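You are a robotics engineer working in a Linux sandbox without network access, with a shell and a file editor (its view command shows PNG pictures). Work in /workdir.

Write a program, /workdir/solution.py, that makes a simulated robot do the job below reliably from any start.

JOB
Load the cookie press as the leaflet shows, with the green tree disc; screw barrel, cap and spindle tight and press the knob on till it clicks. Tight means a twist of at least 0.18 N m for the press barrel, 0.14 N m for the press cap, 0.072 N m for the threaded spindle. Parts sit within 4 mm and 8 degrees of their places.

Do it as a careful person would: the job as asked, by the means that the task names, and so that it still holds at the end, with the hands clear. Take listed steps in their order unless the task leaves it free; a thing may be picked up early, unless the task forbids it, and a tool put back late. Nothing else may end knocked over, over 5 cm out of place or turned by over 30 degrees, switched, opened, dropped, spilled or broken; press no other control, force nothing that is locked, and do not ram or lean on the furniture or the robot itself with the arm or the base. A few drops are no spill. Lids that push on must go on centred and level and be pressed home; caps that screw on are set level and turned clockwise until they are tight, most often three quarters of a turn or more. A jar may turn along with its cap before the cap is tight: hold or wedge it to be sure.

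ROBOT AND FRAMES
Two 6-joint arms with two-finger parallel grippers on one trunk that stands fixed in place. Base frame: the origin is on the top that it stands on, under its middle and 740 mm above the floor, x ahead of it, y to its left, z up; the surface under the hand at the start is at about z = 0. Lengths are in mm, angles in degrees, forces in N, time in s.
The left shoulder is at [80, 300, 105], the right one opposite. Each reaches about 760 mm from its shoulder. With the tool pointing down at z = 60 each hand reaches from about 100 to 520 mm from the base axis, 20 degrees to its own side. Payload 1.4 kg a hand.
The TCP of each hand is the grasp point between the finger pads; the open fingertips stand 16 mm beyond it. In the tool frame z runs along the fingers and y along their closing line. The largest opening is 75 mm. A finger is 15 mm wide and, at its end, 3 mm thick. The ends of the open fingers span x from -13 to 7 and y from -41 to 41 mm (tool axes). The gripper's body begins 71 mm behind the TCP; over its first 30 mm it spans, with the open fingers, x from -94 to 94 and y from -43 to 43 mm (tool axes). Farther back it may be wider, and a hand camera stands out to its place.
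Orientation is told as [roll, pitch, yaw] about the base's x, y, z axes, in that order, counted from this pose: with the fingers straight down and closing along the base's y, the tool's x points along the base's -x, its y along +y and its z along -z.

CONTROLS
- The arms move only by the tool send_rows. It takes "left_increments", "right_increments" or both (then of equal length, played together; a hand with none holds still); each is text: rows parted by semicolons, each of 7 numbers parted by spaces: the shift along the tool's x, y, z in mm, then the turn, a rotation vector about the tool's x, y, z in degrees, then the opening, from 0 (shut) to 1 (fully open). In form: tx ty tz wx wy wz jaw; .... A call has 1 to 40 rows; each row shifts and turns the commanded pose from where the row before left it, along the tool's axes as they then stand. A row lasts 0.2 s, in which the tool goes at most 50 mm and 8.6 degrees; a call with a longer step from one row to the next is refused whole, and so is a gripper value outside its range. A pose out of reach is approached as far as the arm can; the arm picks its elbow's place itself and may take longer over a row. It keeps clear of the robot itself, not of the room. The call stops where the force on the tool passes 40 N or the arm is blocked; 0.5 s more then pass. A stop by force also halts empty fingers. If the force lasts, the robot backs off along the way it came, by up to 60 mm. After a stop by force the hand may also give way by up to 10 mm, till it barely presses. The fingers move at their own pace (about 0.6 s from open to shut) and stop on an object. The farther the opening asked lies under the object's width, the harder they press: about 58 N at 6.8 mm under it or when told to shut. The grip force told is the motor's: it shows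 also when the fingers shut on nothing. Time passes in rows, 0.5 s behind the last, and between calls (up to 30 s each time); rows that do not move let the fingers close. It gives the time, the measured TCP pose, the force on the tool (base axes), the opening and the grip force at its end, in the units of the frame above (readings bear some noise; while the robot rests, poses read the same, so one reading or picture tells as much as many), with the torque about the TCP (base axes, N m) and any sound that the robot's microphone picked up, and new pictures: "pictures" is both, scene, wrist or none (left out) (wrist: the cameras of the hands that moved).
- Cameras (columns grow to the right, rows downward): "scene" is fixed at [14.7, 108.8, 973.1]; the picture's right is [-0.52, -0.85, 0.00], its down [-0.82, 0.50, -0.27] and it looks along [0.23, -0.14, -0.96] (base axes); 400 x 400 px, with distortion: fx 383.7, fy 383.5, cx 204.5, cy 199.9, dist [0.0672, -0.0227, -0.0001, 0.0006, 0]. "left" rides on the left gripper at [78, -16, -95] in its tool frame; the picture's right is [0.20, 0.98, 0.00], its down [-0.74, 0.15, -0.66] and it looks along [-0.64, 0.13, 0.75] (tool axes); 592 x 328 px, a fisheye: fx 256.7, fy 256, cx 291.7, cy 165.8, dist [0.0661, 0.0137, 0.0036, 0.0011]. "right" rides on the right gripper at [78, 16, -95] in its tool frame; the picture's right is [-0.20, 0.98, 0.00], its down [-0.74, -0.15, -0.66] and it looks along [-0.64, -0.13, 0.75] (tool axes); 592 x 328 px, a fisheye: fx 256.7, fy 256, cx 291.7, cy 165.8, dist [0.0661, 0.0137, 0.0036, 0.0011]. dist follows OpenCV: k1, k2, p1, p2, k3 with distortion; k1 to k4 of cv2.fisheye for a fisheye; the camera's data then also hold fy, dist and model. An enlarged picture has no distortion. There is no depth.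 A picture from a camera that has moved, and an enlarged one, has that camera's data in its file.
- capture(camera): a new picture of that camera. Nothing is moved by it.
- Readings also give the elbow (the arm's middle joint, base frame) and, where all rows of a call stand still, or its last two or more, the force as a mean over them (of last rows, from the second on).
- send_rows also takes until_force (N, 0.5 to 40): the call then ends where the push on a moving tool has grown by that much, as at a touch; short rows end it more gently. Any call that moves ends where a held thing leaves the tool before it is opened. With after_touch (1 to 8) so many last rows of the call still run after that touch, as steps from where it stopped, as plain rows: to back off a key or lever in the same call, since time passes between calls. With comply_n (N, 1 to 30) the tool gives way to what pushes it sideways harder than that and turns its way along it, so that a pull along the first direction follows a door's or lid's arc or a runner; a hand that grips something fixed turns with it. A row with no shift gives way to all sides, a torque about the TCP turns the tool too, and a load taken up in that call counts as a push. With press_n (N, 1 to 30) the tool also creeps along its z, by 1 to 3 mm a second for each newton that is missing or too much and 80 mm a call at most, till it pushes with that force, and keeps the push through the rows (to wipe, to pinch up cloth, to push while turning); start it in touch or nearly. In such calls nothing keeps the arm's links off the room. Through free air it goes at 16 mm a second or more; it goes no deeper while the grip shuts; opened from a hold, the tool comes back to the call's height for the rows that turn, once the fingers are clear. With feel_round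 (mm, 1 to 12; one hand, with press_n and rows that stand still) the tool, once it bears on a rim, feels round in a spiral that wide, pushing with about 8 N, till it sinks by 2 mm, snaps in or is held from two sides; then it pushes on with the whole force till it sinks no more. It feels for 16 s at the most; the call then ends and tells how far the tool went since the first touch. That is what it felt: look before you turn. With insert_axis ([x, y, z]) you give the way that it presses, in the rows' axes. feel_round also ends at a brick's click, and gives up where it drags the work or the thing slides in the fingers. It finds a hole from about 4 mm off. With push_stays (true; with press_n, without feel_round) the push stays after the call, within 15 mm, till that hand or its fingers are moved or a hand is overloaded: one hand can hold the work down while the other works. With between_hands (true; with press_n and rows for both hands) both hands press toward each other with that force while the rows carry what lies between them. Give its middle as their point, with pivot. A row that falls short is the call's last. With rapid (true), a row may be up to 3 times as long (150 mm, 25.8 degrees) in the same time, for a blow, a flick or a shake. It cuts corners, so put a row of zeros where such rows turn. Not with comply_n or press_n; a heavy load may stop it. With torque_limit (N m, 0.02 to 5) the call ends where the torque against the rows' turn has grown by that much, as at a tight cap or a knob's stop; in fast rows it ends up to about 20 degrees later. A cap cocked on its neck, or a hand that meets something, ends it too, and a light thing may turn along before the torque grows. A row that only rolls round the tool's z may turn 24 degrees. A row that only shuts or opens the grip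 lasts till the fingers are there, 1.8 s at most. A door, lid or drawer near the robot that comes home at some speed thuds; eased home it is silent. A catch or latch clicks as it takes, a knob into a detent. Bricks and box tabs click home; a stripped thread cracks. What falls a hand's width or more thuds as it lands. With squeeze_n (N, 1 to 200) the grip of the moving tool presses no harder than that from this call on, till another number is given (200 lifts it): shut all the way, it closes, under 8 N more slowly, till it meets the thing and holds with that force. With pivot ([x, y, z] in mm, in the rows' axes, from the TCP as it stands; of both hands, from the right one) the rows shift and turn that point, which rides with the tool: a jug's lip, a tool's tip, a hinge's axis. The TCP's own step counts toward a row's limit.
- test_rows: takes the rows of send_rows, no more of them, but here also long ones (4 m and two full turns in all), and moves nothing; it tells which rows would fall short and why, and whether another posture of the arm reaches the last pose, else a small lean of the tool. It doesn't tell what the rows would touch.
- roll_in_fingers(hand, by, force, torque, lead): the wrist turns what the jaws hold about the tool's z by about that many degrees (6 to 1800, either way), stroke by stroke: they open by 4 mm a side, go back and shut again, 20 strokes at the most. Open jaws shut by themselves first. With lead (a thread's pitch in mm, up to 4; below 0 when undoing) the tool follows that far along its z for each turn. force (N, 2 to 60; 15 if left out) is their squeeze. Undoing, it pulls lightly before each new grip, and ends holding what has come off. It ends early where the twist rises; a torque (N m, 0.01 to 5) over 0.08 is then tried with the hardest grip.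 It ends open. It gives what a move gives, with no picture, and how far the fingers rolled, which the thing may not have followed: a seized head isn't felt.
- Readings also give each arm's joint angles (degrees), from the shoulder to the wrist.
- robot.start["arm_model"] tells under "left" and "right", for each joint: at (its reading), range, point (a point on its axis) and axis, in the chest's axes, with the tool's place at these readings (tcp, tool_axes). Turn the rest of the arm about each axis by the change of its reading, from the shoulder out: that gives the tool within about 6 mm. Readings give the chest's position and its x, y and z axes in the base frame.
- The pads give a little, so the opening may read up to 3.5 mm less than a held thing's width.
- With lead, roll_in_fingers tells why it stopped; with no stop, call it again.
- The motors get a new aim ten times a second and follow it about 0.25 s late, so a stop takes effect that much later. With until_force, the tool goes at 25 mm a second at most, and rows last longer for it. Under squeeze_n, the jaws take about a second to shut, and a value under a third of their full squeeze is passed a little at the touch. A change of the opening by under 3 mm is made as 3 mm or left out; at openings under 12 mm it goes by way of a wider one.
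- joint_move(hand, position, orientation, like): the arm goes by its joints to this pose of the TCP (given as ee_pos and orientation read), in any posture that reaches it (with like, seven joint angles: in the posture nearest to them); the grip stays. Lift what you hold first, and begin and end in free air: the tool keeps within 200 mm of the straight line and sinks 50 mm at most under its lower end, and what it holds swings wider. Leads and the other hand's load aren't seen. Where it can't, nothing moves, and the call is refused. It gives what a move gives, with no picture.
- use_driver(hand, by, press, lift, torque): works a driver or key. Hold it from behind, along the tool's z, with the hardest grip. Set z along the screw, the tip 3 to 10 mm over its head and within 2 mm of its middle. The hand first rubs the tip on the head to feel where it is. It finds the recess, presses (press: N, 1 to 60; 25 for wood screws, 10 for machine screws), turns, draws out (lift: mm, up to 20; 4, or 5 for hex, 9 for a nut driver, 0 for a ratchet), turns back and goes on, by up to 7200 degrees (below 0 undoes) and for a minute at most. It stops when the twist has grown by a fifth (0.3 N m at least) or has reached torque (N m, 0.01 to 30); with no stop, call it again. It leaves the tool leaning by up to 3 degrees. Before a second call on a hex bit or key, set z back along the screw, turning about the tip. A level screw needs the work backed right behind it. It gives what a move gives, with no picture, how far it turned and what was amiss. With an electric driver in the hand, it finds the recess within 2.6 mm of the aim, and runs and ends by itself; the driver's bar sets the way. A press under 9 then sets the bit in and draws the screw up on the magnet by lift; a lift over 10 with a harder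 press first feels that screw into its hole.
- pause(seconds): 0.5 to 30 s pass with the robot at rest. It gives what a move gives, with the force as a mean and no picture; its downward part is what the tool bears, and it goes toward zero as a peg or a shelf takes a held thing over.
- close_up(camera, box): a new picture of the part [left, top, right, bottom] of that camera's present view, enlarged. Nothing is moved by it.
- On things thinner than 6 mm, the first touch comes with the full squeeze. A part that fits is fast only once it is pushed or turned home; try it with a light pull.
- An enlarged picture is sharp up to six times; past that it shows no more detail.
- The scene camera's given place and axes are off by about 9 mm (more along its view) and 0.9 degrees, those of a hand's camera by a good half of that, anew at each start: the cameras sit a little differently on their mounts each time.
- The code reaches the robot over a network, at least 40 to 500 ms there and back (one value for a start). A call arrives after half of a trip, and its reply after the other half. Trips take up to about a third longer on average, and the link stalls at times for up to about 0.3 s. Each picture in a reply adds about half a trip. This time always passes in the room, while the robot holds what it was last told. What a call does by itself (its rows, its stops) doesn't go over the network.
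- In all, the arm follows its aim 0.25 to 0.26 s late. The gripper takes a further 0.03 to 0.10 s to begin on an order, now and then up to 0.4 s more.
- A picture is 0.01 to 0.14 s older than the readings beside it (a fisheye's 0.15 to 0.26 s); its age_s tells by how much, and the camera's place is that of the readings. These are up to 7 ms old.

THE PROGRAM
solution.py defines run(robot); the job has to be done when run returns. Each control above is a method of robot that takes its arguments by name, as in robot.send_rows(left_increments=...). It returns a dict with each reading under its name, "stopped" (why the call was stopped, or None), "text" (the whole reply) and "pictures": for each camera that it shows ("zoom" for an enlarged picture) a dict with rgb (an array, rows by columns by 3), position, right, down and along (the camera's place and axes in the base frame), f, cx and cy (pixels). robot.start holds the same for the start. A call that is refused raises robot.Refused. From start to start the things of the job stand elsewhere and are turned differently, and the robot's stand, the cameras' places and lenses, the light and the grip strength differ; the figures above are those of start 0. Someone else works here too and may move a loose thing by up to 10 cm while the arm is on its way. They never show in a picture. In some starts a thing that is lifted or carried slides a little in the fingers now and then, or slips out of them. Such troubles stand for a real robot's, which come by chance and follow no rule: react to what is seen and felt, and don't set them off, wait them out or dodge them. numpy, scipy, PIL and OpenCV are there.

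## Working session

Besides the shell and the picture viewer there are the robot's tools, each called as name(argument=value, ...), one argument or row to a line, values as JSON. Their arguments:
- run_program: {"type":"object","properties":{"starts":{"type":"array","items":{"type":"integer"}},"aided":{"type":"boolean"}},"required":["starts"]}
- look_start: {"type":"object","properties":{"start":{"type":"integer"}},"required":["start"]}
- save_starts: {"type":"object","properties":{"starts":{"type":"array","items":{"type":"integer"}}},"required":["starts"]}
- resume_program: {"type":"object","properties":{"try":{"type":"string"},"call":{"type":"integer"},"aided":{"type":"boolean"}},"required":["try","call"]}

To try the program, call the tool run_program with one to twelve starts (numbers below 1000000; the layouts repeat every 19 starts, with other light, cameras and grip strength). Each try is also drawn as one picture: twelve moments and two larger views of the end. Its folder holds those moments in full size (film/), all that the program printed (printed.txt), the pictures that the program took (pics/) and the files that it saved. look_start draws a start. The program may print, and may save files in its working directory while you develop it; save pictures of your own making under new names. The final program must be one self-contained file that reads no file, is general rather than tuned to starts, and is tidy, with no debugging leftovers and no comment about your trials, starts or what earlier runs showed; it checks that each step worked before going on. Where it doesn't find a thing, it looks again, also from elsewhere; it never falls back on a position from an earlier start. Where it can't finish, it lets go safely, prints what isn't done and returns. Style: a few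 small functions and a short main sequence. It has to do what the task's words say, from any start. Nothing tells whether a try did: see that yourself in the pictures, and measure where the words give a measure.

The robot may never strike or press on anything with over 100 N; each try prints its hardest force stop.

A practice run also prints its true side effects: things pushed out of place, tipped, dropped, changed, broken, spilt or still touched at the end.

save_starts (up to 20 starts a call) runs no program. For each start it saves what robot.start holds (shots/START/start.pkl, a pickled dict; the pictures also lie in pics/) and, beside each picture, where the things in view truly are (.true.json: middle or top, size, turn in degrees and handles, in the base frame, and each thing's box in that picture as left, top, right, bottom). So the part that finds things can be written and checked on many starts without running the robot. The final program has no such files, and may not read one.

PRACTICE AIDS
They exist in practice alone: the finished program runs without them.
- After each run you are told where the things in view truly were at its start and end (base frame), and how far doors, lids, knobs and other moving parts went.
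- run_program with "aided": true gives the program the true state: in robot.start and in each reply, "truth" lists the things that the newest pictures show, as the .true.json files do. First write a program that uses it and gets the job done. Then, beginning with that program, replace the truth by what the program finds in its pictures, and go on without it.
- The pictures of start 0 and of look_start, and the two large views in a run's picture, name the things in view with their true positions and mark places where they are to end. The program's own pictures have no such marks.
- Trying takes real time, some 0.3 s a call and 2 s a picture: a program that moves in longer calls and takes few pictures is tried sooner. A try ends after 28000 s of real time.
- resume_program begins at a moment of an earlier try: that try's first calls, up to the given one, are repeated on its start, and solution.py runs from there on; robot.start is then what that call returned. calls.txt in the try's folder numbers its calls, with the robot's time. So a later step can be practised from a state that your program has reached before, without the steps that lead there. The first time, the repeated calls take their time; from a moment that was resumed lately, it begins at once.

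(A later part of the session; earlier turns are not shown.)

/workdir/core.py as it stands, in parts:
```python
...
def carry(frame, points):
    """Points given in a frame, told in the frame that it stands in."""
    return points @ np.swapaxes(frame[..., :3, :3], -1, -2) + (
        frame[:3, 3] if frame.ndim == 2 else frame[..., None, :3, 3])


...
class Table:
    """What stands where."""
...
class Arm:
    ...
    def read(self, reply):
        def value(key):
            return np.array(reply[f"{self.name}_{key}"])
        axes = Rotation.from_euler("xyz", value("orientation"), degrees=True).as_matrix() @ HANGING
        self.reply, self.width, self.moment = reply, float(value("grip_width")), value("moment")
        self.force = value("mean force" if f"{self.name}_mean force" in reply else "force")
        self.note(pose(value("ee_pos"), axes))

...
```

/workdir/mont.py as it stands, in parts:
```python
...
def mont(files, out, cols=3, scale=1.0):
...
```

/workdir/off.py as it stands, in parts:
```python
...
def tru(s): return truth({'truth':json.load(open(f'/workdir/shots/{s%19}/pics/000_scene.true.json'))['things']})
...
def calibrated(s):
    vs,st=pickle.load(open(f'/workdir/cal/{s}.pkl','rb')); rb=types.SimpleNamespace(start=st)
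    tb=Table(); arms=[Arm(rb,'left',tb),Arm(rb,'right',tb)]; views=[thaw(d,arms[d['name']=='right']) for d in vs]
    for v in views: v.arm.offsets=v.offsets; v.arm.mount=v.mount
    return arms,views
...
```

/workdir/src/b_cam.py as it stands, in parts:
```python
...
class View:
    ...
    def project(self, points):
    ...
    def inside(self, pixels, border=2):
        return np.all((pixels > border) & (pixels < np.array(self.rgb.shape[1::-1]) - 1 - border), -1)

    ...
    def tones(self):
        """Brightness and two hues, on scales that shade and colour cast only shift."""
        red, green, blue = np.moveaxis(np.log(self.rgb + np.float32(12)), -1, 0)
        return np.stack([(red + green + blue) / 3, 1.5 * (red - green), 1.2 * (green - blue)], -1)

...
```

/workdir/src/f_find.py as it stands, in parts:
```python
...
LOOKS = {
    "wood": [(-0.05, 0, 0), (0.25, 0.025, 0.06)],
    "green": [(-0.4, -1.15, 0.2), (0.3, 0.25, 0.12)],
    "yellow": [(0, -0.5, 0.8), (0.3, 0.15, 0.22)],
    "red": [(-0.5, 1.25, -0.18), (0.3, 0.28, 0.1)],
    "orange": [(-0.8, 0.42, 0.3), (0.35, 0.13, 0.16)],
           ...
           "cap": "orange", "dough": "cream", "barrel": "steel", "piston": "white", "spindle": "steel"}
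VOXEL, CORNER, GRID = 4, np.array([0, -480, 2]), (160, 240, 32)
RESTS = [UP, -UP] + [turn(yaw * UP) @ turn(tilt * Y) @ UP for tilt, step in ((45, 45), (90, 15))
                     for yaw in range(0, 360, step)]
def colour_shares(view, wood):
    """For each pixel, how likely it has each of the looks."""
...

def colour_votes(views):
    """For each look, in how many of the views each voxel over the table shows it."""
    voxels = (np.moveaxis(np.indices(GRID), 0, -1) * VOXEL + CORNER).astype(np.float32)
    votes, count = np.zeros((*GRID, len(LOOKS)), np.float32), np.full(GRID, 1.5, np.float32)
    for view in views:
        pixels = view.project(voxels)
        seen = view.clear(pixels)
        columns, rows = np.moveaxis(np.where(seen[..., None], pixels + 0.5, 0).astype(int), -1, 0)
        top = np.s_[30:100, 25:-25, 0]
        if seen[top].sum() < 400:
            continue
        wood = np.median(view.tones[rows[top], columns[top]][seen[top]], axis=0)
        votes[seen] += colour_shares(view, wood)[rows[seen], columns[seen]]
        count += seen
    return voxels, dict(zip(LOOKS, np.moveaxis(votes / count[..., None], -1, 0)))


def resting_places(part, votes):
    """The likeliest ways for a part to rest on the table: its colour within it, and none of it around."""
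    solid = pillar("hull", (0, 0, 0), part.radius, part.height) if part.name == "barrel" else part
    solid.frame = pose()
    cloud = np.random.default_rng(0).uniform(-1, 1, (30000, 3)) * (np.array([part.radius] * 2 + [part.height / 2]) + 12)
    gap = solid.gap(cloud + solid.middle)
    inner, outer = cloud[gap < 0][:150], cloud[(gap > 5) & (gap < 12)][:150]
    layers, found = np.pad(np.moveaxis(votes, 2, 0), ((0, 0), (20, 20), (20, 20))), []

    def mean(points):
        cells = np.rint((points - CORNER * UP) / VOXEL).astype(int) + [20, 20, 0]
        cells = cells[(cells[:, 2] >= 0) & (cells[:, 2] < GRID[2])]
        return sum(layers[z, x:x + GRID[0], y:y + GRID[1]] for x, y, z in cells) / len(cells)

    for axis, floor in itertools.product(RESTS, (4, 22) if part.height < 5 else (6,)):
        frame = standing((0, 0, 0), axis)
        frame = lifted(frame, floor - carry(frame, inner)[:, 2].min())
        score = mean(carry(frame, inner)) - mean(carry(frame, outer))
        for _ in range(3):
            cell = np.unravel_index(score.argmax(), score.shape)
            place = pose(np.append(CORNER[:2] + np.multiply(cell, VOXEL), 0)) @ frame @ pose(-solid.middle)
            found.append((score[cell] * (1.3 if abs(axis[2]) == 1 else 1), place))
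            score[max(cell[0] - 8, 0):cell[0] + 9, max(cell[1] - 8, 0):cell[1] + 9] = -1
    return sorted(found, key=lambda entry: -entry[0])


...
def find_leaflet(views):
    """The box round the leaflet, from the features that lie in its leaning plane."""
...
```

```bash
cd /workdir; cat src/p_hands.py; cat dev.py off.py
```

```text
# ---------------------------------------------------------------- taking and setting

# The height on the part that meets this spot of the tool, the tool's pitches against the part's
# axis (the best first), and the squeeze in N.
Grip = namedtuple("Grip", "height spot pitches squeeze")
GRIPS = {
    "disc": Grip(1.2, (2, 0, 12), (12, 20, 4, 28), 25),
    "barrel": Grip(68, (-2, 0, 2), (45, 37, 55, -45, -37, -55, 65, -65, 28, -28), 200),
    "dough": Grip(71, (0, 0, 8), (20, 28, 12, 36, 45), 4.5),
    "piston": Grip(19, (2, 0, 11), (12, 20, 28, 4), 200),
    "cap": Grip(8, (1, 0, 10), (12, 20, 28, 4), 200),
    "spindle": Grip(89, (-1, 0, 4), (25, 30, 20, 36), 200),
    "knob": Grip(9, (1, 0, 10), (22, 28, 16, 35), 200),
}
YAWS = np.arange(-180, 180, 6.0)


def lifted(frame, by):
    return pose(np.multiply.outer(by, UP)) @ frame


def backed(tool, by):
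    return tool @ pose(-by * UP)


def spun(frame, yaws):
    return frame @ pose(axes=turn(np.multiply.outer(yaws, UP)))


def holding(grip, pitch):
    """The frame of a part in that of the tool which grips it."""
    return pose(grip.spot) @ np.linalg.inv(pose(grip.height * UP, facing(0, pitch)))


def girth(part, height):
    radii = np.arange(0, 40, 0.25)
    return 2 * radii[part.gap(carry(part.frame, np.outer(radii, X) + height * UP)) <= 0].max()


def ease(arm, tools, opening, but=(), dip=False):
    """How well the arm can stand at each pose: the least of its room in the joints and to things."""
    q, room = arm.joints(tools)
    return np.minimum(room, arm.clearance(q, opening, but, dip)) + 0.03 * np.minimum(room, 60)


def outline(parts):
    return np.concatenate([part.edges(part.middle + [300, 200, 100], 6)[0] for part in parts])


def nearby(table, part):
    return [other for other in table.things() if norm(other.middle - part.middle) < 150]


def stance(arm, part, grip, opening, worth):
    """The best way to come at a part. worth tells for each pitch how well it serves afterwards."""
    frames = [part.frame]
    if part.name in ("barrel", "dough", "disc"):
        frames.append(part.frame @ pose(part.height * UP, turn(180 * X)))
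    options = []
    for frame, (pitch, later) in itertools.product(frames, worth.items()):
        tools = spun(frame, YAWS) @ np.linalg.inv(holding(grip, pitch))
        tools = tools[tools[:, 2, 2] < -0.3]
        if len(tools):
            score = np.minimum(ease(arm, tools, opening, [part], True), ease(arm, backed(tools, 45), OPEN) + 3)
            score -= 0.01 * norm(turn_of(tools[:, :3, :3] @ arm.tool[:3, :3].T))
            options.append((min(score.max(), later, 16) - grip.pitches.index(pitch), pitch, tools[score.argmax()], frame))
    score, pitch, tool, part.frame = max(options, key=lambda option: option[0])
    return score, pitch, tool


def measure_load(arm, view):
    """Finds how the load sits in the fingers."""
    part = arm.load
    pivot = arm.tool @ pose(GRIPS[part.name].spot)
    merit = fit([part], [view], (2, 0.7, 2), (1, 3, 1), pivot, nearby(arm.table, part))
    arm.hold = np.linalg.inv(arm.tool) @ part.frame
    return merit


def take(arm, part, seat, lift=45):
    grip = GRIPS[part.name]
    width = girth(part, grip.height)
    opening = min(width + 18, OPEN)
    worth = {pitch: ease(arm, spun(seat, YAWS) @ np.linalg.inv(holding(grip, pitch)), opening, [part, *arm.table.press]).max()
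             for pitch in grip.pitches}
    score, pitch, tool = stance(arm, part, grip, opening, worth)
    if score + grip.pitches.index(pitch) < 5:
        raise Trouble(f"no room to grip the {part.name}")
    arm.opening = OPEN
    arm.travel(backed(tool, 45))
    before = part.frame
    tilt = 0.5 if abs(part.axis[2]) > 0.998 else 3
    merit = fit([part], [arm.zoom(outline([part]), 25)], 4, tilt, others=nearby(arm.table, part))
    tool = part.frame @ np.linalg.inv(before) @ tool
    tips = carry(tool, finger_corners(opening)[:, 0].reshape(-1, 3))[:, 2].min()
    tool = lifted(tool, max(min(outline([part])[:, 2].min(), BOARD + 5) + 2 - tips, 0))
    arm.opening = opening
    arm.move(arm.line(backed(tool, 25)) )
    arm.move(arm.line(tool, 7), rest=2)
    arm.settle(tolerance=1.2, tries=3)
    arm.opening = 0
    arm.move(rest=6, squeeze_n=grip.squeeze)
    arm.load, arm.hold = part, np.linalg.inv(arm.tool) @ part.frame
    arm.move(arm.line(lifted(arm.aim, lift), 8), rest=1)
    measure_load(arm, arm.zoom(outline([part])))


def seat(table, height):
    return standing(table.press[0].at(height))


def find_press(arm, view, shift=(3, 3, 1.5)):
    return fit(arm.table.press, [view], shift, 0.1, others=[arm.load] if arm.load else [])


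def bring(arm, rim, height):
    """Holds the load's foot at a height right over the press, whose rim it is to pass."""
    part, table = arm.load, arm.table

    def over(level, yaw):
        return spun(seat(table, level), yaw) @ np.linalg.inv(arm.hold)
    room = [ease(arm, over(level, YAWS), arm.width + 10, table.press) for level in (height, rim + 22)]
    yaw = YAWS[np.minimum(room[0], room[1] + 8).argmax()]
    arm.travel(over(rim + 20, yaw))
    for _ in range(2):
        arm.move(arm.line(over(rim + 9, yaw), 6), rest=2)
        view = arm.zoom(np.r_[outline([part]), carry(seat(table, rim), 30 * turn(YAWS[:, None] * UP) @ X)])
        measure_load(arm, view)
        find_press(arm, view)
    arm.move(arm.line(over(rim + 5, yaw), 6), rest=2)
    arm.settle(part.at(0))
    return over(height, yaw)


def release(arm, by=10, back=40):
    arm.load = None
    arm.jaws(arm.width + by)
    arm.move(arm.line(lifted(arm.aim, back), 8))


def sweep(arm, part, grip):
    """The pitch, the first yaw and the angle of the longest free stroke round a part's axis."""
    options = []
    for pitch in grip.pitches:
        tools = spun(standing(part.at(0)), YAWS) @ np.linalg.inv(holding(grip, pitch))
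        free = ease(arm, tools, OPEN, arm.table.press + [part], True) > 9
        labels = ndimage.label(np.tile(free, 2))[0]
        run = np.flatnonzero(labels == np.bincount(labels, labels > 0).argmax()) if free.any() else np.zeros(1)
        span = min(6 * np.ptp(run), 150)
        options.append((span - 2 * abs(pitch - 12), pitch, -180 + 6 * run.mean() + span / 2, span))
    return max(options)

def stroke(arm, hold, axis, start, span, sink, push):
    """Turns the gripped part clockwise while pressing down. Returns the twists read on the way."""
    twists, lean = [], push
    arm.move(rest=3, push=np.linspace(0, push, 4))
    for share in np.split(np.linspace(0, 1, 25)[1:], 4):
        if not arm.move(arm.joints(spun(lifted(axis, -sink * share), start - span * share) @ np.linalg.inv(hold))[0], push=lean):
            break
        twists.append(arm.moment[2])
        lean = np.clip(lean + 0.5 * (push - arm.force[2]), 0.5 * push, push + 6)
    arm.move(rest=3, push=np.linspace(lean, 0, 5)[1:])
    return twists
"""dev harness: logs every call to log.txt and keeps replies in log.pkl"""
import sys; sys.path.insert(0,'/workdir')
import pickle, time, traceback, numpy as np
import core
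from core import *
np.set_printoptions(precision=2,suppress=True,linewidth=220)
F=None
def log(*a):
    global F
    if F is None: F=open('log.txt','w')
    print(*a,file=F,flush=True)
def extra(r): return [l for l in r['text'].split('\n') if not l.startswith(('left_','right_','chest','clock')) and 'allow a turn' not in l and 'times; it has' not in l]
def short(n): return n.replace('press ','').replace('chilled ','').replace('threaded ','').replace('nose ','').replace(' log','').replace('tree ','')
def truth(r): return {short(t['name']):t for t in r.get('truth',[])}
class Spy:
    def __init__(s,robot): s.robot=robot; s.start=robot.start; s.Refused=robot.Refused; s.n=0; s.clock=0; s.truth=truth(robot.start)
    def __getattr__(s,name):
        def call(**kw):
            r=getattr(s.robot,name)(**kw); s.n+=1; s.clock=r.get('clock',s.clock); s.truth.update(truth(r))
            h=[k[:-11] for k in kw if k.endswith('_increments')] or ([kw['hand']] if 'hand' in kw else [])
            o={k:v for k,v in kw.items() if not k.endswith('_increments') and k!='pictures'}
            if h:
                h=h[0]; n=kw.get(h+'_increments','').count(';')+1
                log(f' #{s.n} {s.clock} {h[0]} n{n}',o or '',r[h+'_ee_pos'],r[h+'_orientation'],'F',r.get(h+'_mean force',r[h+'_force']),r[h+'_moment'],'w',r[h+'_grip_width'],r[h+'_finger_force'],r['stopped'] or '',extra(r) or '')
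            return r
        return call
def freeze(v):
    d={k:x for k,x in v.__dict__.items() if k not in ('tones','fingers','hues')}; a=d.pop('arm'); d['name']=a.name; d['offsets']=a.offsets; d['mount']=a.mount; return d
def thaw(d,arm=None):
    v=View.__new__(View); v.__dict__.update(d); v.arm=arm; v.grain=d.get('grain',1.0); return v

def true_part(T,name,yawsign=1):
    t=T[name]; p=Part(name); c=np.array(t['centre'],float); ax=UP
    p.frame=standing(c-ax*p.height/2,ax); return p
def draw(view,parts,scale=1,col=(0,255,255),fing=False,others=()):
    im=cv2.resize(view.rgb[...,::-1].copy(),None,fx=scale,fy=scale,interpolation=cv2.INTER_CUBIC)
    if fing:
        m=cv2.resize(view.fingers.astype(np.uint8),None,fx=scale,fy=scale); cv2.drawContours(im,cv2.findContours(m,cv2.RETR_LIST,cv2.CHAIN_APPROX_NONE)[0],-1,(255,0,255),1)
    for p in parts:
        P,_=p.edges(view.eye,2.0); px=view.project(P); ok=view.clear(px)
        for b in [*parts,*others]: ok&=~b.hides(P,view.eye)
        for u in (px[ok]+0.5)*scale-0.5: cv2.circle(im,tuple(int(v) for v in u*8),6,col,-1,cv2.LINE_AA,3)
    return im
"""offline helpers"""
from dev import *
import glob, json, types
from mont import mont, scatter
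def tru(s): return truth({'truth':json.load(open(f'/workdir/shots/{s%19}/pics/000_scene.true.json'))['things']})
def survey(s):
    f=glob.glob(f'/workdir/runs/00[678]_start{s}/survey.pkl')[0]
    vs,st=pickle.load(open(f,'rb')); rb=types.SimpleNamespace(start=st)
    tb=Table(); arms=[Arm(rb,'left',tb),Arm(rb,'right',tb)]
    return arms,[thaw(d,arms[d['name']=='right']) for d in vs]
def calibrated(s):
    vs,st=pickle.load(open(f'/workdir/cal/{s}.pkl','rb')); rb=types.SimpleNamespace(start=st)
    tb=Table(); arms=[Arm(rb,'left',tb),Arm(rb,'right',tb)]; views=[thaw(d,arms[d['name']=='right']) for d in vs]
    for v in views: v.arm.offsets=v.offsets; v.arm.mount=v.mount
    return arms,views
import os
def ref_table(s,tb):
    P,G=pickle.load(open(f'/workdir/ref/{s}.pkl','rb')); T=tru(s)
    for n in P: tb.parts[n]=Part(n,frame=P[n])
    t=T['leaflet']; R=turn((t['yaw']+90)*UP); foot=np.array(t['centre'])*[1,1,0]-96*R[:,0]
    Rl=R@turn(25*Y); tb.leaflet=(G@pose(foot+Rl@[40,0,146],Rl),np.array([40,210,150]))
    for k in (-62,62): tb.fixtures.append(pillar('disc2',carry(G,(T['disc']['centre']+k*turn(T['disc']['yaw']*UP)@X)*[1,1,0]),24,24))
    return G
def setup(robot):
    s=int(os.getcwd().split('start')[-1]); robot=Spy(robot)
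    vs,st=pickle.load(open(f'/workdir/cal/{s}.pkl','rb')); tb=Table(); now=robot.start; robot.start=st
    arms=[Arm(robot,'left',tb),Arm(robot,'right',tb)]; robot.start=now
    for d in vs: a=arms[d['name']=='right']; a.offsets=d['offsets']; a.mount=d['mount']
    for a in arms: a.read(now); a.order=a.reading; a.goal=a.q
    ref_table(s,tb); watch(robot); return robot,arms,tb

def watch(robot):
    """log every single-view fit with an overlay"""
    plain=core.fit; count=[0]
    def fit(parts,views,*a,**k):
        f0=parts[0].frame.copy(); c0=parts[0].middle; m=plain(parts,views,*a,**k); p=parts[0]
        if len(views)<=2:
            count[0]+=1; name=f'f{robot.n:03d}_{count[0]:02d}_{p.name}'
            cv2.imwrite(name+'.jpg',draw(views[-1],parts,others=k.get('others',a[3] if len(a)>3 else ())),[1,90])
            log('  fit',name,round(m,2),'at',np.round(p.at(0),1),'moved',np.round(p.middle-c0,1),'tilt',round(angle(p.axis,UP),1),'by',round(angle(p.axis,f0[:3,2]),1))
        return m
    core.fit=fit
def rel(robot,*names):
    T=robot.truth; r=np.array(T['ring']['centre'])
    log('  TRUTH ring',r,T['ring']['yaw'],T['ring']['tilt'],*[f"{n} {np.array(T[n]['centre'])-r*[1,1,0]} yaw {T[n]['yaw']} tilt {T[n]['tilt']}" for n in names])

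def mark(robot,arms,tb,name,**extra):
    """checkpoint for resume_program"""
    keep=[(a.robot,a.reply,a.lens) for a in arms]
    for a in arms: a.robot=None; a.reply=None
    pickle.dump((arms,tb,robot.n,robot.truth,extra),open(f'{name}.pkl','wb'))
    for a,k in zip(arms,keep): a.robot,a.reply,a.lens=k
    log('MARK',name,robot.n); print('MARK',name,robot.n)
def resume(robot,path):
    robot=Spy(robot); arms,tb,robot.n,robot.truth,extra=pickle.load(open(f'/workdir/runs/{path}.pkl','rb'))
    for a in arms: a.robot=robot
    watch(robot); return robot,arms,tb
def trace():
    plain=Arm.send
    def send(a,postures,**k):
        r=plain(a,postures,**k); log('      order-q',postures[-1]-a.q,'goal-q',a.goal-a.q,'tcp miss',a.aim[:3,3]-a.tool[:3,3]); return r
    Arm.send=send

def torques():
    plain=Arm.send; f=open('tau.txt','w')
    def send(a,postures,**k):
        r=plain(a,postures,**k); T,P,A=a.links.forward(a.q)
        tau=np.cross(A,T[:3,3]-P)@a.force/1000+A@a.moment
        print(a.robot.n,*np.round(postures[-1]-a.q,3),*np.round(tau,3),file=f,flush=True); return r
    Arm.send=send
```

```bash
cd /workdir; cat t_find.py; cat fake.py; cat lg.sh; cat build.sh; echo ----; cat runs/020_start2/solution.py; echo ----; cat runs/022_start2/solution.py; echo; cat t_plan.py; cat mont.py
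```

```text
from off import *
for s in map(int,sys.argv[1:]):
    t=time.time(); arms,views=calibrated(s); tb=Table(); ref=Table(); ref_table(s,ref); core.DEBUG.clear()
    tb.leaflet=find_leaflet(views); vox,votes=colour_votes(views); t1=time.time()-t
    for n in COLOURS: find(tb,n,views,vox,votes)
    out=[]; T=tru(s); G=pickle.load(open(f'ref/{s}.pkl','rb'))[1]
    for (n,opt) in core.DEBUG:
        p=tb.parts[n]; e=norm(p.middle-carry(G,np.array(T[n]['centre']))); tl=angle(p.axis,UP); te=abs(min(tl,180-tl if n in SYMMETRIC or 'disc' in n else 999)-min(T[n]['tilt'],180-T[n]['tilt']))
        out.append(f'{n[:4]} {e:.0f}/{te:.0f}')
        if e>7 or te>8: print('   BAD',s,n,T[n]['centre'],T[n]['tilt'],opt)
    f,h=tb.leaflet; print(s,*out,'leaf',np.round(carry(np.linalg.inv(ref.leaflet[0]),f[:3,3])),round(h[1]),round(angle(f[:3,2],UP)),f'{t1:.0f}s {time.time()-t:.0f}s',flush=True)
    pickle.dump((tb,core.DEBUG),open(f'tmp/table{s}.pkl','wb'))
"""python fake.py START : dry run of solution.py on an ideal blind robot"""
import sys,os,runpy; sys.path.insert(0,'/workdir')
from off import *
class Fake:
    class Refused(Exception): pass
    def __init__(s,n):
        s.cmd={}; s.vs,s.start=pickle.load(open(f'/workdir/cal/{n}.pkl','rb')); s.start['truth']=json.load(open(f'/workdir/shots/{n%19}/pics/000_scene.true.json'))['things']; s.r=dict(s.start); s.r['stopped']=None; s.r['text']=''
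    def send_rows(s,**kw):
        for h in ('left','right'):
            if h+'_increments' not in kw: continue
            if h not in s.cmd:
                T=pose(s.r[h+'_ee_pos'],Rotation.from_euler('xyz',s.r[h+'_orientation'],degrees=True).as_matrix()@HANGING)
                K=Linkage(s.start['arm_model'][h],np.array(s.start['chest position'])); s.cmd[h]=[T,K,K.inverse(T)[0]]
            T,K,q=s.cmd[h]; Ts=[]
            rows=np.array([r.split() for r in kw[h+'_increments'].split(';')],float); assert len(rows)<=40
            for r in rows:
                assert norm(r[:3])<=50 and norm(r[3:6])<=8.6 and 0<=r[6]<=1,r
                T=T@pose(r[:3],turn(r[3:6])); Ts.append(T)
            for c,room in zip(*K.inverse(np.array(Ts))):
                assert room>0,room
                q=np.clip(q,c-FRICTION,c+FRICTION)
            s.cmd[h]=[T,K,q]; T=K.forward(q)[0]
            s.r[h+'_ee_pos']=np.round(T[:3,3],2).tolist(); s.r[h+'_orientation']=np.round(Rotation.from_matrix(T[:3,:3]@HANGING).as_euler('xyz',degrees=True),2).tolist()
            s.r[h+'_grip_width']=max(75*r[6],20); s.r['clock']+=0.2*len(rows)+0.7
        return dict(s.r)
    def capture(s,camera): return dict(s.r)
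    def pause(s,seconds): return dict(s.r)
    def close_up(s,camera,box):
        assert 0<=box[0]<box[2]<=592 and 0<=box[1]<box[3]<=328,box
        def rd(r): return pose(r[camera+'_ee_pos'],Rotation.from_euler('xyz',r[camera+'_orientation'],degrees=True).as_matrix()@HANGING)
        C=rd(s.r)@np.linalg.inv(rd(s.start))@camera_pose(s.start['pictures'][camera])
        return dict(s.r,pictures={'zoom':dict(rgb=np.zeros((592,592,3),np.uint8),f=900,cx=296,cy=296,position=C[:3,3],right=C[:3,0],down=C[:3,1],along=C[:3,2])})
import off
_resume=off.resume
def resume(robot,path):
    r,arms,tb=_resume(robot,path)
    for a in arms: robot.cmd[a.name]=[a.order,a.links,a.q]; robot.r[a.name+'_ee_pos']=a.reading[:3,3].tolist(); robot.r[a.name+'_orientation']=Rotation.from_matrix(a.reading[:3,:3]@HANGING).as_euler('xyz',degrees=True).tolist()
    return r,arms,tb
off.resume=resume
n=int(sys.argv[1]); d=f'/workdir/tmp/fake_start{n}'; os.makedirs(d,exist_ok=True); os.chdir(d)
t=time.time(); f=Fake(n); runpy.run_path('/workdir/solution.py')['run'](f); print('sim',f.r['clock'],'cpu',time.time()-t)
# lg.sh RUN : compact log
sed "s/TRUTH ring/T/; s/  */ /g; s/\['stops so far[^]]*\]//" runs/$1/log.txt | cut -c1-${2:-200}
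cat /workdir/src/*.py > /workdir/core.py
----
import sys; sys.path.insert(0,'/workdir')
from off import *
def run(robot):
    robot,arms,tb=resume(robot,'019_start2/cap_tight'); L,R=arms; torques(); P=tb.parts; ring=P['ring']; b=P['barrel']
    def peek(*n): robot.capture(camera='scene'); rel(robot,*n)
    def restack(at,h):
        for p,z in zip(tb.press,(0,10,12.4,12.4,91.4,106)): p.frame=standing(at+(z-h)*UP)
    def screw(a,d,grip,pitch,start,span,lead,pushes,held=False):
        hold=holding(grip,pitch)
        for k,push in enumerate(pushes):
            if not(held and k==0):
                a.opening=girth(d,grip.height)+14
                y0=turn_of(a.aim[:3,:3]@(standing(d.at(0))@np.linalg.inv(hold))[:3,:3].T)[2]; y0=start-(start-y0+30)%360+30
                a.move(a.joints(spun(standing(d.at(0)),np.linspace(y0,start,26)[1:])@np.linalg.inv(hold))[0],rest=2); back=a.moment[2]; a.settle(tolerance=1.5,tries=2)
                core.fit([d],[a.zoom(outline([d]))],(2,2,1.5),0.5,others=tb.press)
                a.move(a.line(spun(standing(d.at(0)),start)@np.linalg.inv(hold),4),rest=1); a.jaws(0,squeeze_n=200); h=hold
            else: h=np.linalg.inv(a.aim)@spun(standing(d.at(0)),start); a.load=None; back=0
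            t=stroke(a,h,standing(d.at(0)),start,span,lead*span/360,push); log('TWISTS',push,np.array(t),back)
            d.frame=a.tool@h; a.jaws(a.width+14); peek(d.name,'cap')
            if min(t[-2:])>0.2: break
    restack(np.array([217,-42,1.5]),0); find_press(R,R.zoom(outline(tb.press)),4); find_press(R,R.zoom(outline(tb.press)),2)
    log('SPINDLE'); d=P['spindle']; g=GRIPS['spindle']; f=d.frame; d.frame=seat(tb,130); score,pitch,start,span=sweep(R,d,g); log('sweep',pitch,start,span); d.frame=f
    GRIPS['spindle']=g._replace(pitches=(pitch,)); take(R,d,seat(tb,135),50); peek('spindle')
    d.frame=R.tool@R.hold; y=turn_of(np.linalg.inv(R.hold)[:3,:3]@holding(g,pitch)[:3,:3])[2]; R.hold=spun(R.hold,y)
    over=lambda h:spun(seat(tb,h),start)@np.linalg.inv(R.hold)
    R.travel(over(146))
    for k in range(2):
        R.move(R.line(over(138),5),rest=2); v=R.zoom(np.r_[outline([d]),outline([P['cap']])]); measure_load(R,v); find_press(R,v)
    R.move(R.line(over(135),5),rest=2); R.settle(d.at(0)); peek('spindle')
    mark(robot,arms,tb,'spindle_over')
    for h in (131,128,125,122,119,116):
        R.move(R.line(over(h),2),rest=2); log('foot',d.at(0)-ring.at(0)); peek('spindle')
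        if R.force[2]>7: break
    mark(robot,arms,tb,'spindle_on',start=start,span=span,pitch=pitch)
    R.move(R.line(spun(standing(d.at(0)),start)@np.linalg.inv(R.hold)))
    screw(R,d,g,pitch,start,span,4,[6,8]+[14]*8,True)
    mark(robot,arms,tb,'spindle_tight')
----
import sys; sys.path.insert(0,'/workdir')
from off import *
def run(robot):
    robot,arms,tb=resume(robot,'021_start2/spindle_tight'); L,R=arms; P=tb.parts; ring=P['ring']; b=P['barrel']
    def peek(*n): robot.capture(camera='scene'); rel(robot,*n)
    tb.press.append(P['spindle'])
    def restack(at,h):
        for p,z in zip(tb.press,(0,10,12.4,12.4,91.4,106,112)): p.frame=standing(at+(z-h)*UP)
    restack(P['spindle'].at(0),112); R.opening=OPEN; R.move(R.line(backed(R.aim,35),8),rest=1)
    for k in (5,2): core.fit(tb.press,[R.zoom(outline(tb.press))],k,0.5)
    log('KNOB'); d=P['knob']; take(R,d,seat(tb,215)); peek('knob')
    g=bring(R,226,218); peek('knob','spindle'); mark(robot,arms,tb,'knob_over')
    for k in range(6):
        R.move(R.line(lifted(g,-2*k),3),rest=2); log('foot',d.at(0)-ring.at(0)); peek('knob')
        if R.force[2]>7: break
    for f in (8,12,16,20,24,28):
        R.move(rest=2,push=f); log('foot',d.at(0)-ring.at(0),R.reply.keys() if f==8 else ''); peek('knob')
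    R.move(rest=3,push=[20,14,7,0]); R.load=None; R.jaws(OPEN); R.move(R.line(backed(R.aim,40),8)); R.zoom(outline([d,P['spindle']])); peek('knob','spindle')
    R.travel(station(R,*PARKING))

from off import *
import sys
H=dict(disc=25,barrel=20,dough=52,piston=95,cap=115,spindle=132,knob=205); F=dict(disc=10,barrel=12,dough=12,piston=91,cap=106,spindle=110,knob=205)
for s in map(int,sys.argv[1:]):
    arms,_=calibrated(s); tb=arms[0].table; ref_table(s,tb); P=tb.parts; ring=P['ring']; tb.press=[ring]; out=[]
    for n in H:
        a=arms[n not in('disc','barrel','dough')]; a.tool=station(a,*PARKING); p=P[n]; g=GRIPS[n]; op=min(girth(p,g.height)+22,OPEN); seat=standing(ring.at(H[n]))
        worth={k:ease(a,spun(seat,YAWS)@np.linalg.inv(holding(g,k)),op,[p,*tb.press]).max() for k in g.pitches}
        sc,k,tool=stance(a,p,g,op,worth); out.append(f'{n} {k}:{sc+g.pitches.index(k):.0f}/{worth[k]:.0f}')
        p.frame=standing(ring.at(F[n])); tb.press.append(p)
        if n in('barrel','cap','spindle'):
            g2=g._replace(height=95) if n=='barrel' else g
            out.append('['+' '.join(f'{r[1]}:{r[3]:.0f}' for r in [sweep(b,p,g2,(12,20,28,36)) for b in arms])+']')
    print(s,*out,flush=True)
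import sys, cv2, numpy as np
def mont(files, out, cols=3, scale=1.0):
    ims=[cv2.imread(f) if isinstance(f,str) else f for f in files]
    ims=[cv2.resize(i,None,fx=scale,fy=scale,interpolation=cv2.INTER_CUBIC if scale>1 else cv2.INTER_AREA) for i in ims]
    h=max(i.shape[0] for i in ims); w=max(i.shape[1] for i in ims)
    rows=(len(ims)+cols-1)//cols
    M=np.zeros((rows*h,cols*w,3),np.uint8)
    for k,i in enumerate(ims):
        M[k//cols*h:k//cols*h+i.shape[0],k%cols*w:k%cols*w+i.shape[1]]=i
        if isinstance(files[k],str):
            cv2.putText(M,files[k].split('/')[-1][:-4],(k%cols*w+3,k//cols*h+12),cv2.FONT_HERSHEY_SIMPLEX,0.4,(0,255,255),1)
    cv2.imwrite(out,M)
if __name__=='__main__':
    mont(sys.argv[4:],sys.argv[1],int(sys.argv[2]),float(sys.argv[3]))
def scatter(series,title='',size=(250,220),ylim=None):
    im=np.full((size[1],size[0],3),255,np.uint8); A=np.concatenate([np.c_[x,y] for x,y in series]); lo=A.min(0); hi=A.max(0)+1e-6
    if ylim: lo[1],hi[1]=ylim
    f=lambda x,y:(int(10+(x-lo[0])/(hi[0]-lo[0])*(size[0]-20)),int(size[1]-10-(y-lo[1])/(hi[1]-lo[1])*(size[1]-30)))
    cv2.line(im,f(lo[0],0),f(hi[0],0),(200,200,200)); cv2.line(im,f(0,lo[1]),f(0,hi[1]),(200,200,200))
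    for (x,y),c in zip(series,[(255,0,0),(0,150,0),(0,0,255),(0,0,0),(200,0,200),(0,150,200)]*3):
        for a,b in zip(x,y): cv2.circle(im,f(a,b),2,c,-1)
    cv2.putText(im,f'{title} x{lo[0]:.2f}..{hi[0]:.2f} y{lo[1]:.2f}..{hi[1]:.2f}',(2,12),0,0.35,(0,0,0)); return im
```

View /workdir/start0/pics/000_scene.png

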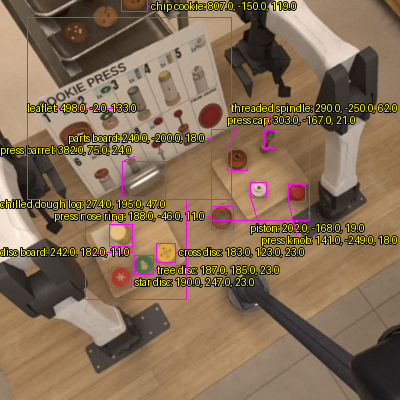

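```bash
cd /workdir; cat > t_lay.py <<'E'
from off import *
for s in range(19):
    T=tru(s)
    print(s,*[f"{n[:4]} {T[n]['centre'][0]:.0f},{T[n]['centre'][1]:.0f},{T[n]['centre'][2]:.0f}"+(f"/t{T[n]['tilt']:.0f}" if T[n]['tilt']>1 else '')+(f"/y{T[n]['yaw']:.0f}" if n in('barrel','leaflet') else '') for n in ('ring','disc','barrel','dough','piston','cap','spindle','knob','leaflet')])
print(T.keys())
arms,views=calibrated(3)
mont([v.rgb[...,::-1].copy() for v in views],'tmp/m.png',3,0.85)
E
OMP_NUM_THREADS=1 python t_lay.py
```

```text
0 ring 188,-46,11 disc 187,185,23 barr 382,75,24/t90/y2 doug 274,195,47 pist 202,-168,19 cap 303,-167,21 spin 290,-250,62 knob 141,-249,18/t21 leaf 498,-2,133/y-91
1 ring 236,-147,11 disc 242,67,23 barr 339,-31,31/t90/y178 doug 310,46,47 pist 243,-265,19 cap 349,-204,21 spin 344,-347,62 knob 258,-345,18 leaf 539,-123,133/y-90
2 ring 235,-29,11 disc 235,160,23 barr 351,135,32/t90/y89 doug 335,205,47 pist 186,-138,19 cap 356,-181,21 spin 327,-247,62 knob 245,-216,18 leaf 534,-17,133/y-94
3 ring 257,-38,11 disc 235,160,23 barr 329,90,32/t90/y157 doug 457,194,19/t90 pist 261,-146,19 cap 352,-150,21 spin 340,-241,62 knob 213,-238,18 leaf 544,-62,133/y-89
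4 ring 242,-25,11 disc 237,204,23 barr 392,64,24/t90/y65 doug 343,198,47 pist 392,-191,18/t22 cap 392,-110,18/t11 spin 340,-250,62 knob 277,-184,18 leaf 543,-29,133/y-90
5 ring 211,25,11 disc 185,210,23 barr 324,190,32/t90/y111 doug 256,209,47 pist 190,-100,19 cap 287,-64,21 spin 290,-200,62 knob 288,-147,18 leaf 495,59,133/y-92
6 ring 263,-42,11 disc 241,177,23 barr 303,141,32/t90/y155 doug 421,127,40/t47 pist 293,-125,19 cap 369,-138,21 spin 340,-250,62 knob 270,-219,18 leaf 529,-35,133/y-91
7 ring 229,-93,11 disc 227,102,23 barr 381,41,31/t98/y95 doug 327,149,47 pist 211,-182,19 cap 306,-178,21 spin 340,-300,62 knob 254,-272,18 leaf 530,-73,133/y-89
8 ring 229,-25,11 disc 235,160,23 barr 361,121,31/t90/y117 doug 335,205,47 pist 215,-243,19 cap 351,-101,21 spin 340,-250,62 knob 396,-240,16/t15 leaf 545,-40,133/y-90
9 ring 195,18,11 disc 179,210,23 barr 267,150,32/t90/y123 doug 296,227,47 pist 290,-140,19 cap 327,-52,18/t11 spin 290,-200,62 knob 157,-159,18 leaf 489,26,133/y-86
10 ring 236,-84,11 disc 233,106,23 barr 350,79,32/t90/y-127 doug 330,156,47 pist 262,-239,19 cap 348,-233,21 spin 341,-299,62 knob 197,-299,18 leaf 536,-138,133/y-94
11 ring 231,2,11 disc 235,160,23 barr 398,26,24/t90/y-23 doug 346,193,47 pist 268,-185,19 cap 362,-121,21 spin 340,-250,62 knob 240,-250,18 leaf 545,-93,133/y-85
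12 ring 220,-37,11 disc 192,183,23 barr 272,100,32/t90/y79 doug 338,182,47 pist 194,-131,19 cap 341,-96,17/t10 spin 290,-250,62 knob 228,-238,18 leaf 488,-16,133/y-90
13 ring 264,-28,11 disc 215,135,23 barr 342,114,32/t90/y93 doug 305,197,47 pist 394,-219,17/t20 cap 354,-104,21 spin 340,-250,62 knob 187,-227,16/t18 leaf 540,-7,133/y-86
14 ring 214,57,11 disc 185,210,23 barr 249,183,32/t90/y-86 doug 319,171,47 pist 168,-160,19 cap 302,-74,21 spin 290,-200,62 knob 333,-252,17/t19 leaf 489,98,133/y-95
15 ring 236,-54,11 disc 224,101,23 barr 335,46,31/t90/y154 doug 366,132,47 pist 355,-244,19 cap 333,-145,20/t16 spin 340,-300,62 knob 198,-280,18 leaf 548,-20,133/y-93
16 ring 263,-30,11 disc 235,160,23 barr 312,117,32/t90/y146 doug 369,206,47 pist 340,-105,19 cap 389,-182,20/t17 spin 340,-250,62 knob 243,-232,18 leaf 541,-76,133/y-89
17 ring 178,18,11 disc 193,235,23 barr 242,142,32/t90/y116 doug 326,219,47 pist 190,-100,19 cap 277,-69,21 spin 290,-200,62 knob 165,-171,18 leaf 485,99,133/y-89
18 ring 200,-79,11 disc 184,101,23 barr 305,-1,30/t98/y-160 doug 315,141,47 pist 162,-238,19 cap 300,-187,21 spin 290,-300,62 knob 190,-300,18 leaf 489,-8,133/y-86
dict_keys(['ring', 'disc', 'dough', 'piston', 'barrel', 'cap', 'spindle', 'knob', 'parts board', 'star disc', 'disc board', 'leaflet', 'brown carton left top flap', 'cross disc', 'brown carton left wall', 'brown carton left bottom flap'])
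```

View /workdir/tmp/m.png

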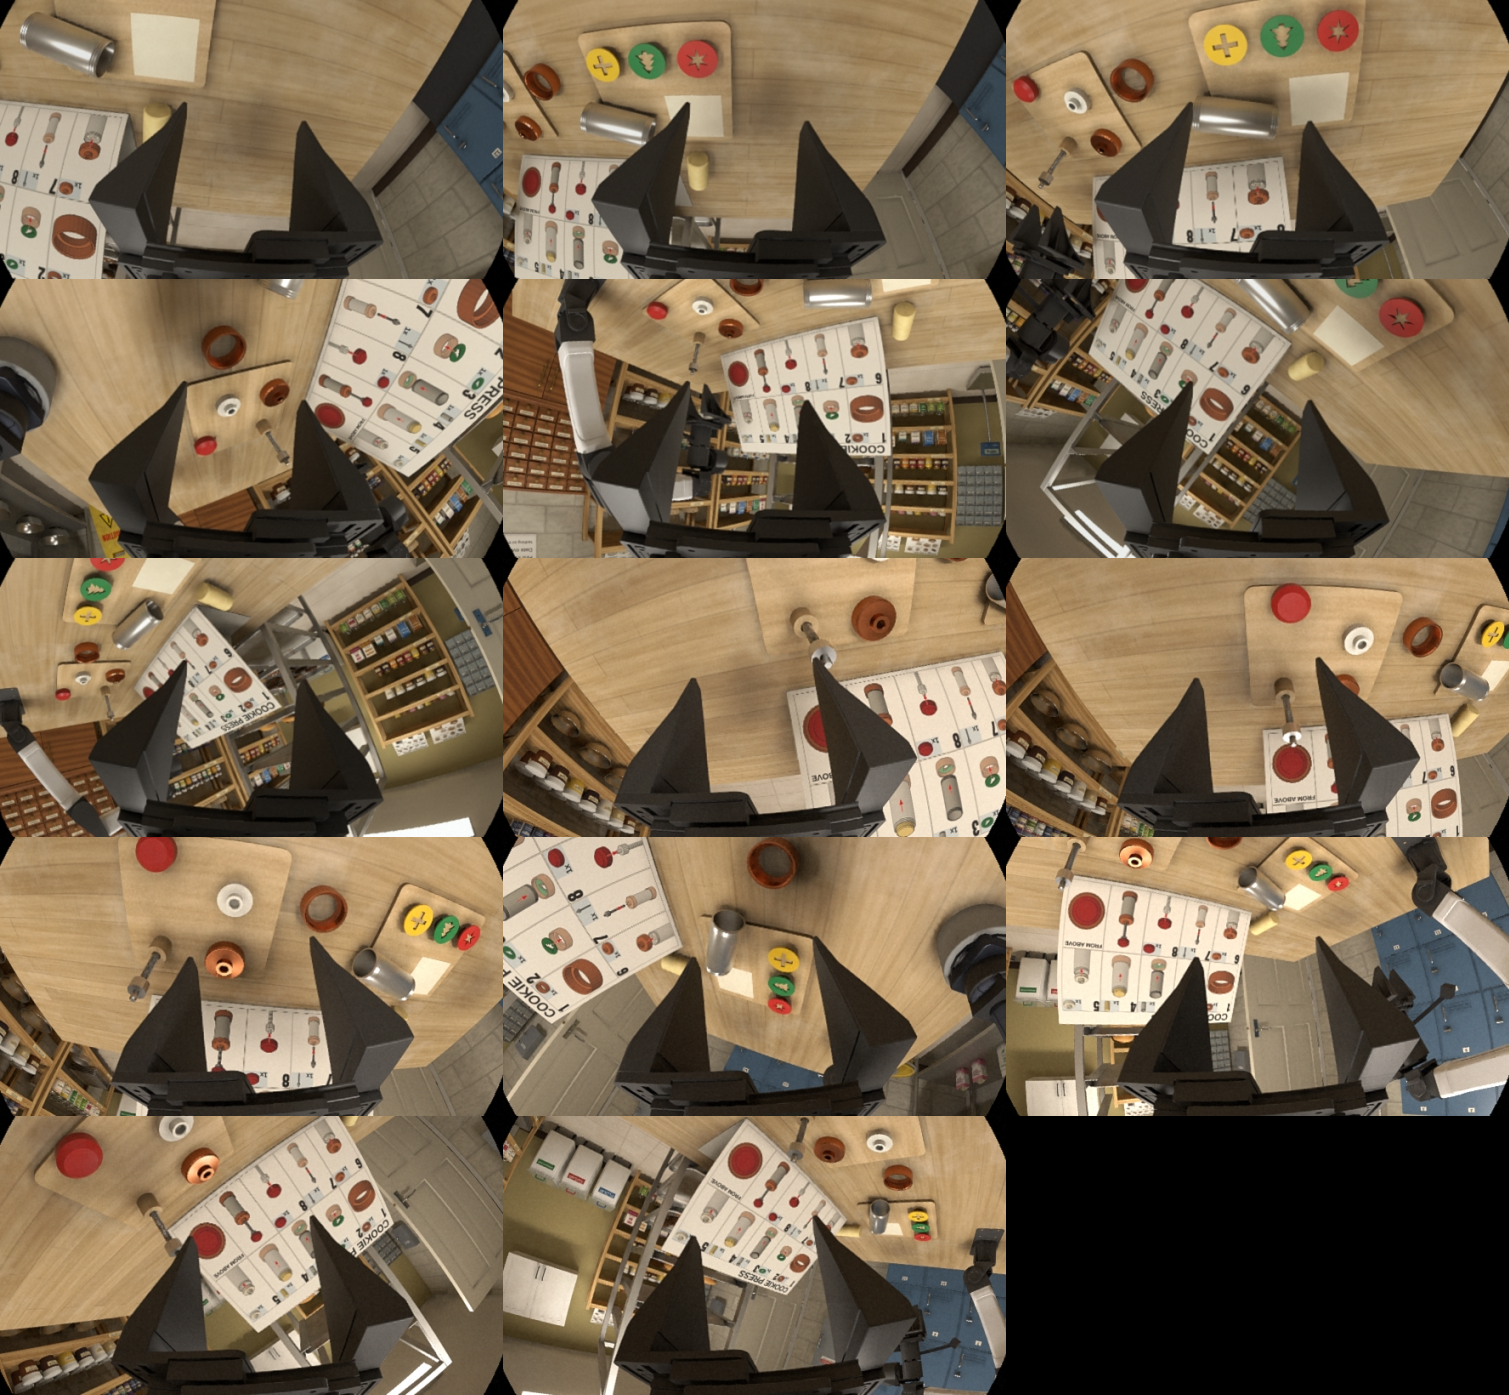

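```bash
cd /workdir; python - <<'E'
import re
s=open('src/f_find.py').read()
a=s.index('def colour_votes'); b=s.index('def resting_places')
s=s[:a]+'''def table_pixels(view, table):
    """The pixels that look at the table's top, past the fingers and the leaflet."""
    rays = view.rays(np.moveaxis(np.indices(view.rgb.shape[1::-1]).T, -1, -1)) @ view.frame[:3, :3].T
    ground = view.eye + rays * (view.eye[2] / np.maximum(-rays[..., 2:], 1e-3))
    frame, half = table.leaflet
    eye, along = carry(np.linalg.inv(frame), view.eye), rays @ frame[:3, :3]
    face = eye + along * ((-half[0] - eye[0]) / np.maximum(along[..., :1], 1e-3))
    leaflet = np.all(np.abs(face[..., 1:]) < half[1:] + [-10, 5], -1)
    return np.all((ground[..., :2] > [-50, -600]) & (ground[..., :2] < [600, 600]), -1) & ~leaflet & ~view.fingers


def colour_votes(views, table):
    """For each look, in how many of the views each voxel over the table shows it."""
    votes, count = np.zeros((*GRID, len(LOOKS)), np.float32), np.full(GRID, 1.5, np.float32)
    for view in views:
        top, pixels = table_pixels(view, table), view.project(VOXELS)
        if top.sum() < 3000:
            continue
        seen = view.inside(pixels)
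        columns, rows = np.moveaxis(np.where(seen[..., None], pixels + 0.5, 0).astype(int), -1, 0)
        seen &= top[rows, columns]
        votes[seen] += colour_shares(view, np.median(view.tones[top], axis=0))[rows[seen], columns[seen]]
        count += seen
    return dict(zip(LOOKS, np.moveaxis(votes / count[..., None], -1, 0)))


'''+s[b:]
s=s.replace('np.moveaxis(np.indices(view.rgb.shape[1::-1]).T, -1, -1)','np.indices(view.rgb.shape[1::-1]).T')
s=s.replace('''GRID = 4, np.array([0, -480, 2]), (160, 240, 32)
''','''GRID = 4, np.array([40, -480, 2]), (130, 240, 32)
VOXELS = (np.moveaxis(np.indices(GRID), 0, -1) * VOXEL + CORNER).astype(np.float32)
''')
open('src/f_find.py','w').write(s)
E
sh build.sh; cat > t_v2.py <<'E'
from off import *
ims=[]
for s in map(int,sys.argv[1:]):
    t=time.time(); arms,views=calibrated(s); tb=Table(); tb.leaflet=find_leaflet(views); votes=colour_votes(views,tb)
    pickle.dump((tb.leaflet,{k:v.astype(np.float16) for k,v in votes.items()}),open(f'tmp/votes{s}.pkl','wb'))
    for k in('steel','white','cream'):
        ims.append(cv2.cvtColor((votes[k].max(2)[::-1,::-1]*300).clip(0,255).astype(np.uint8),8))
    print(s,round(time.time()-t),end='; ')
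mont(ims,f'tmp/m{sys.argv[1]}.png',6,1.0)
E
OMP_NUM_THREADS=1 python t_v2.py 0 1 2 3 4 5 6 7 8 9 & OMP_NUM_THREADS=1 python t_v2.py 10 11 12 13 14 15 16 17 18; wait
```

```text
10 9; 11 6; 12 7; 13 6; 14 6; 15 8; 16 8; 17 10; 18 8; 0 9; 1 7; 2 7; 3 7; 4 6; 5 8; 6 7; 7 8; 8 8; 9 7; 
```

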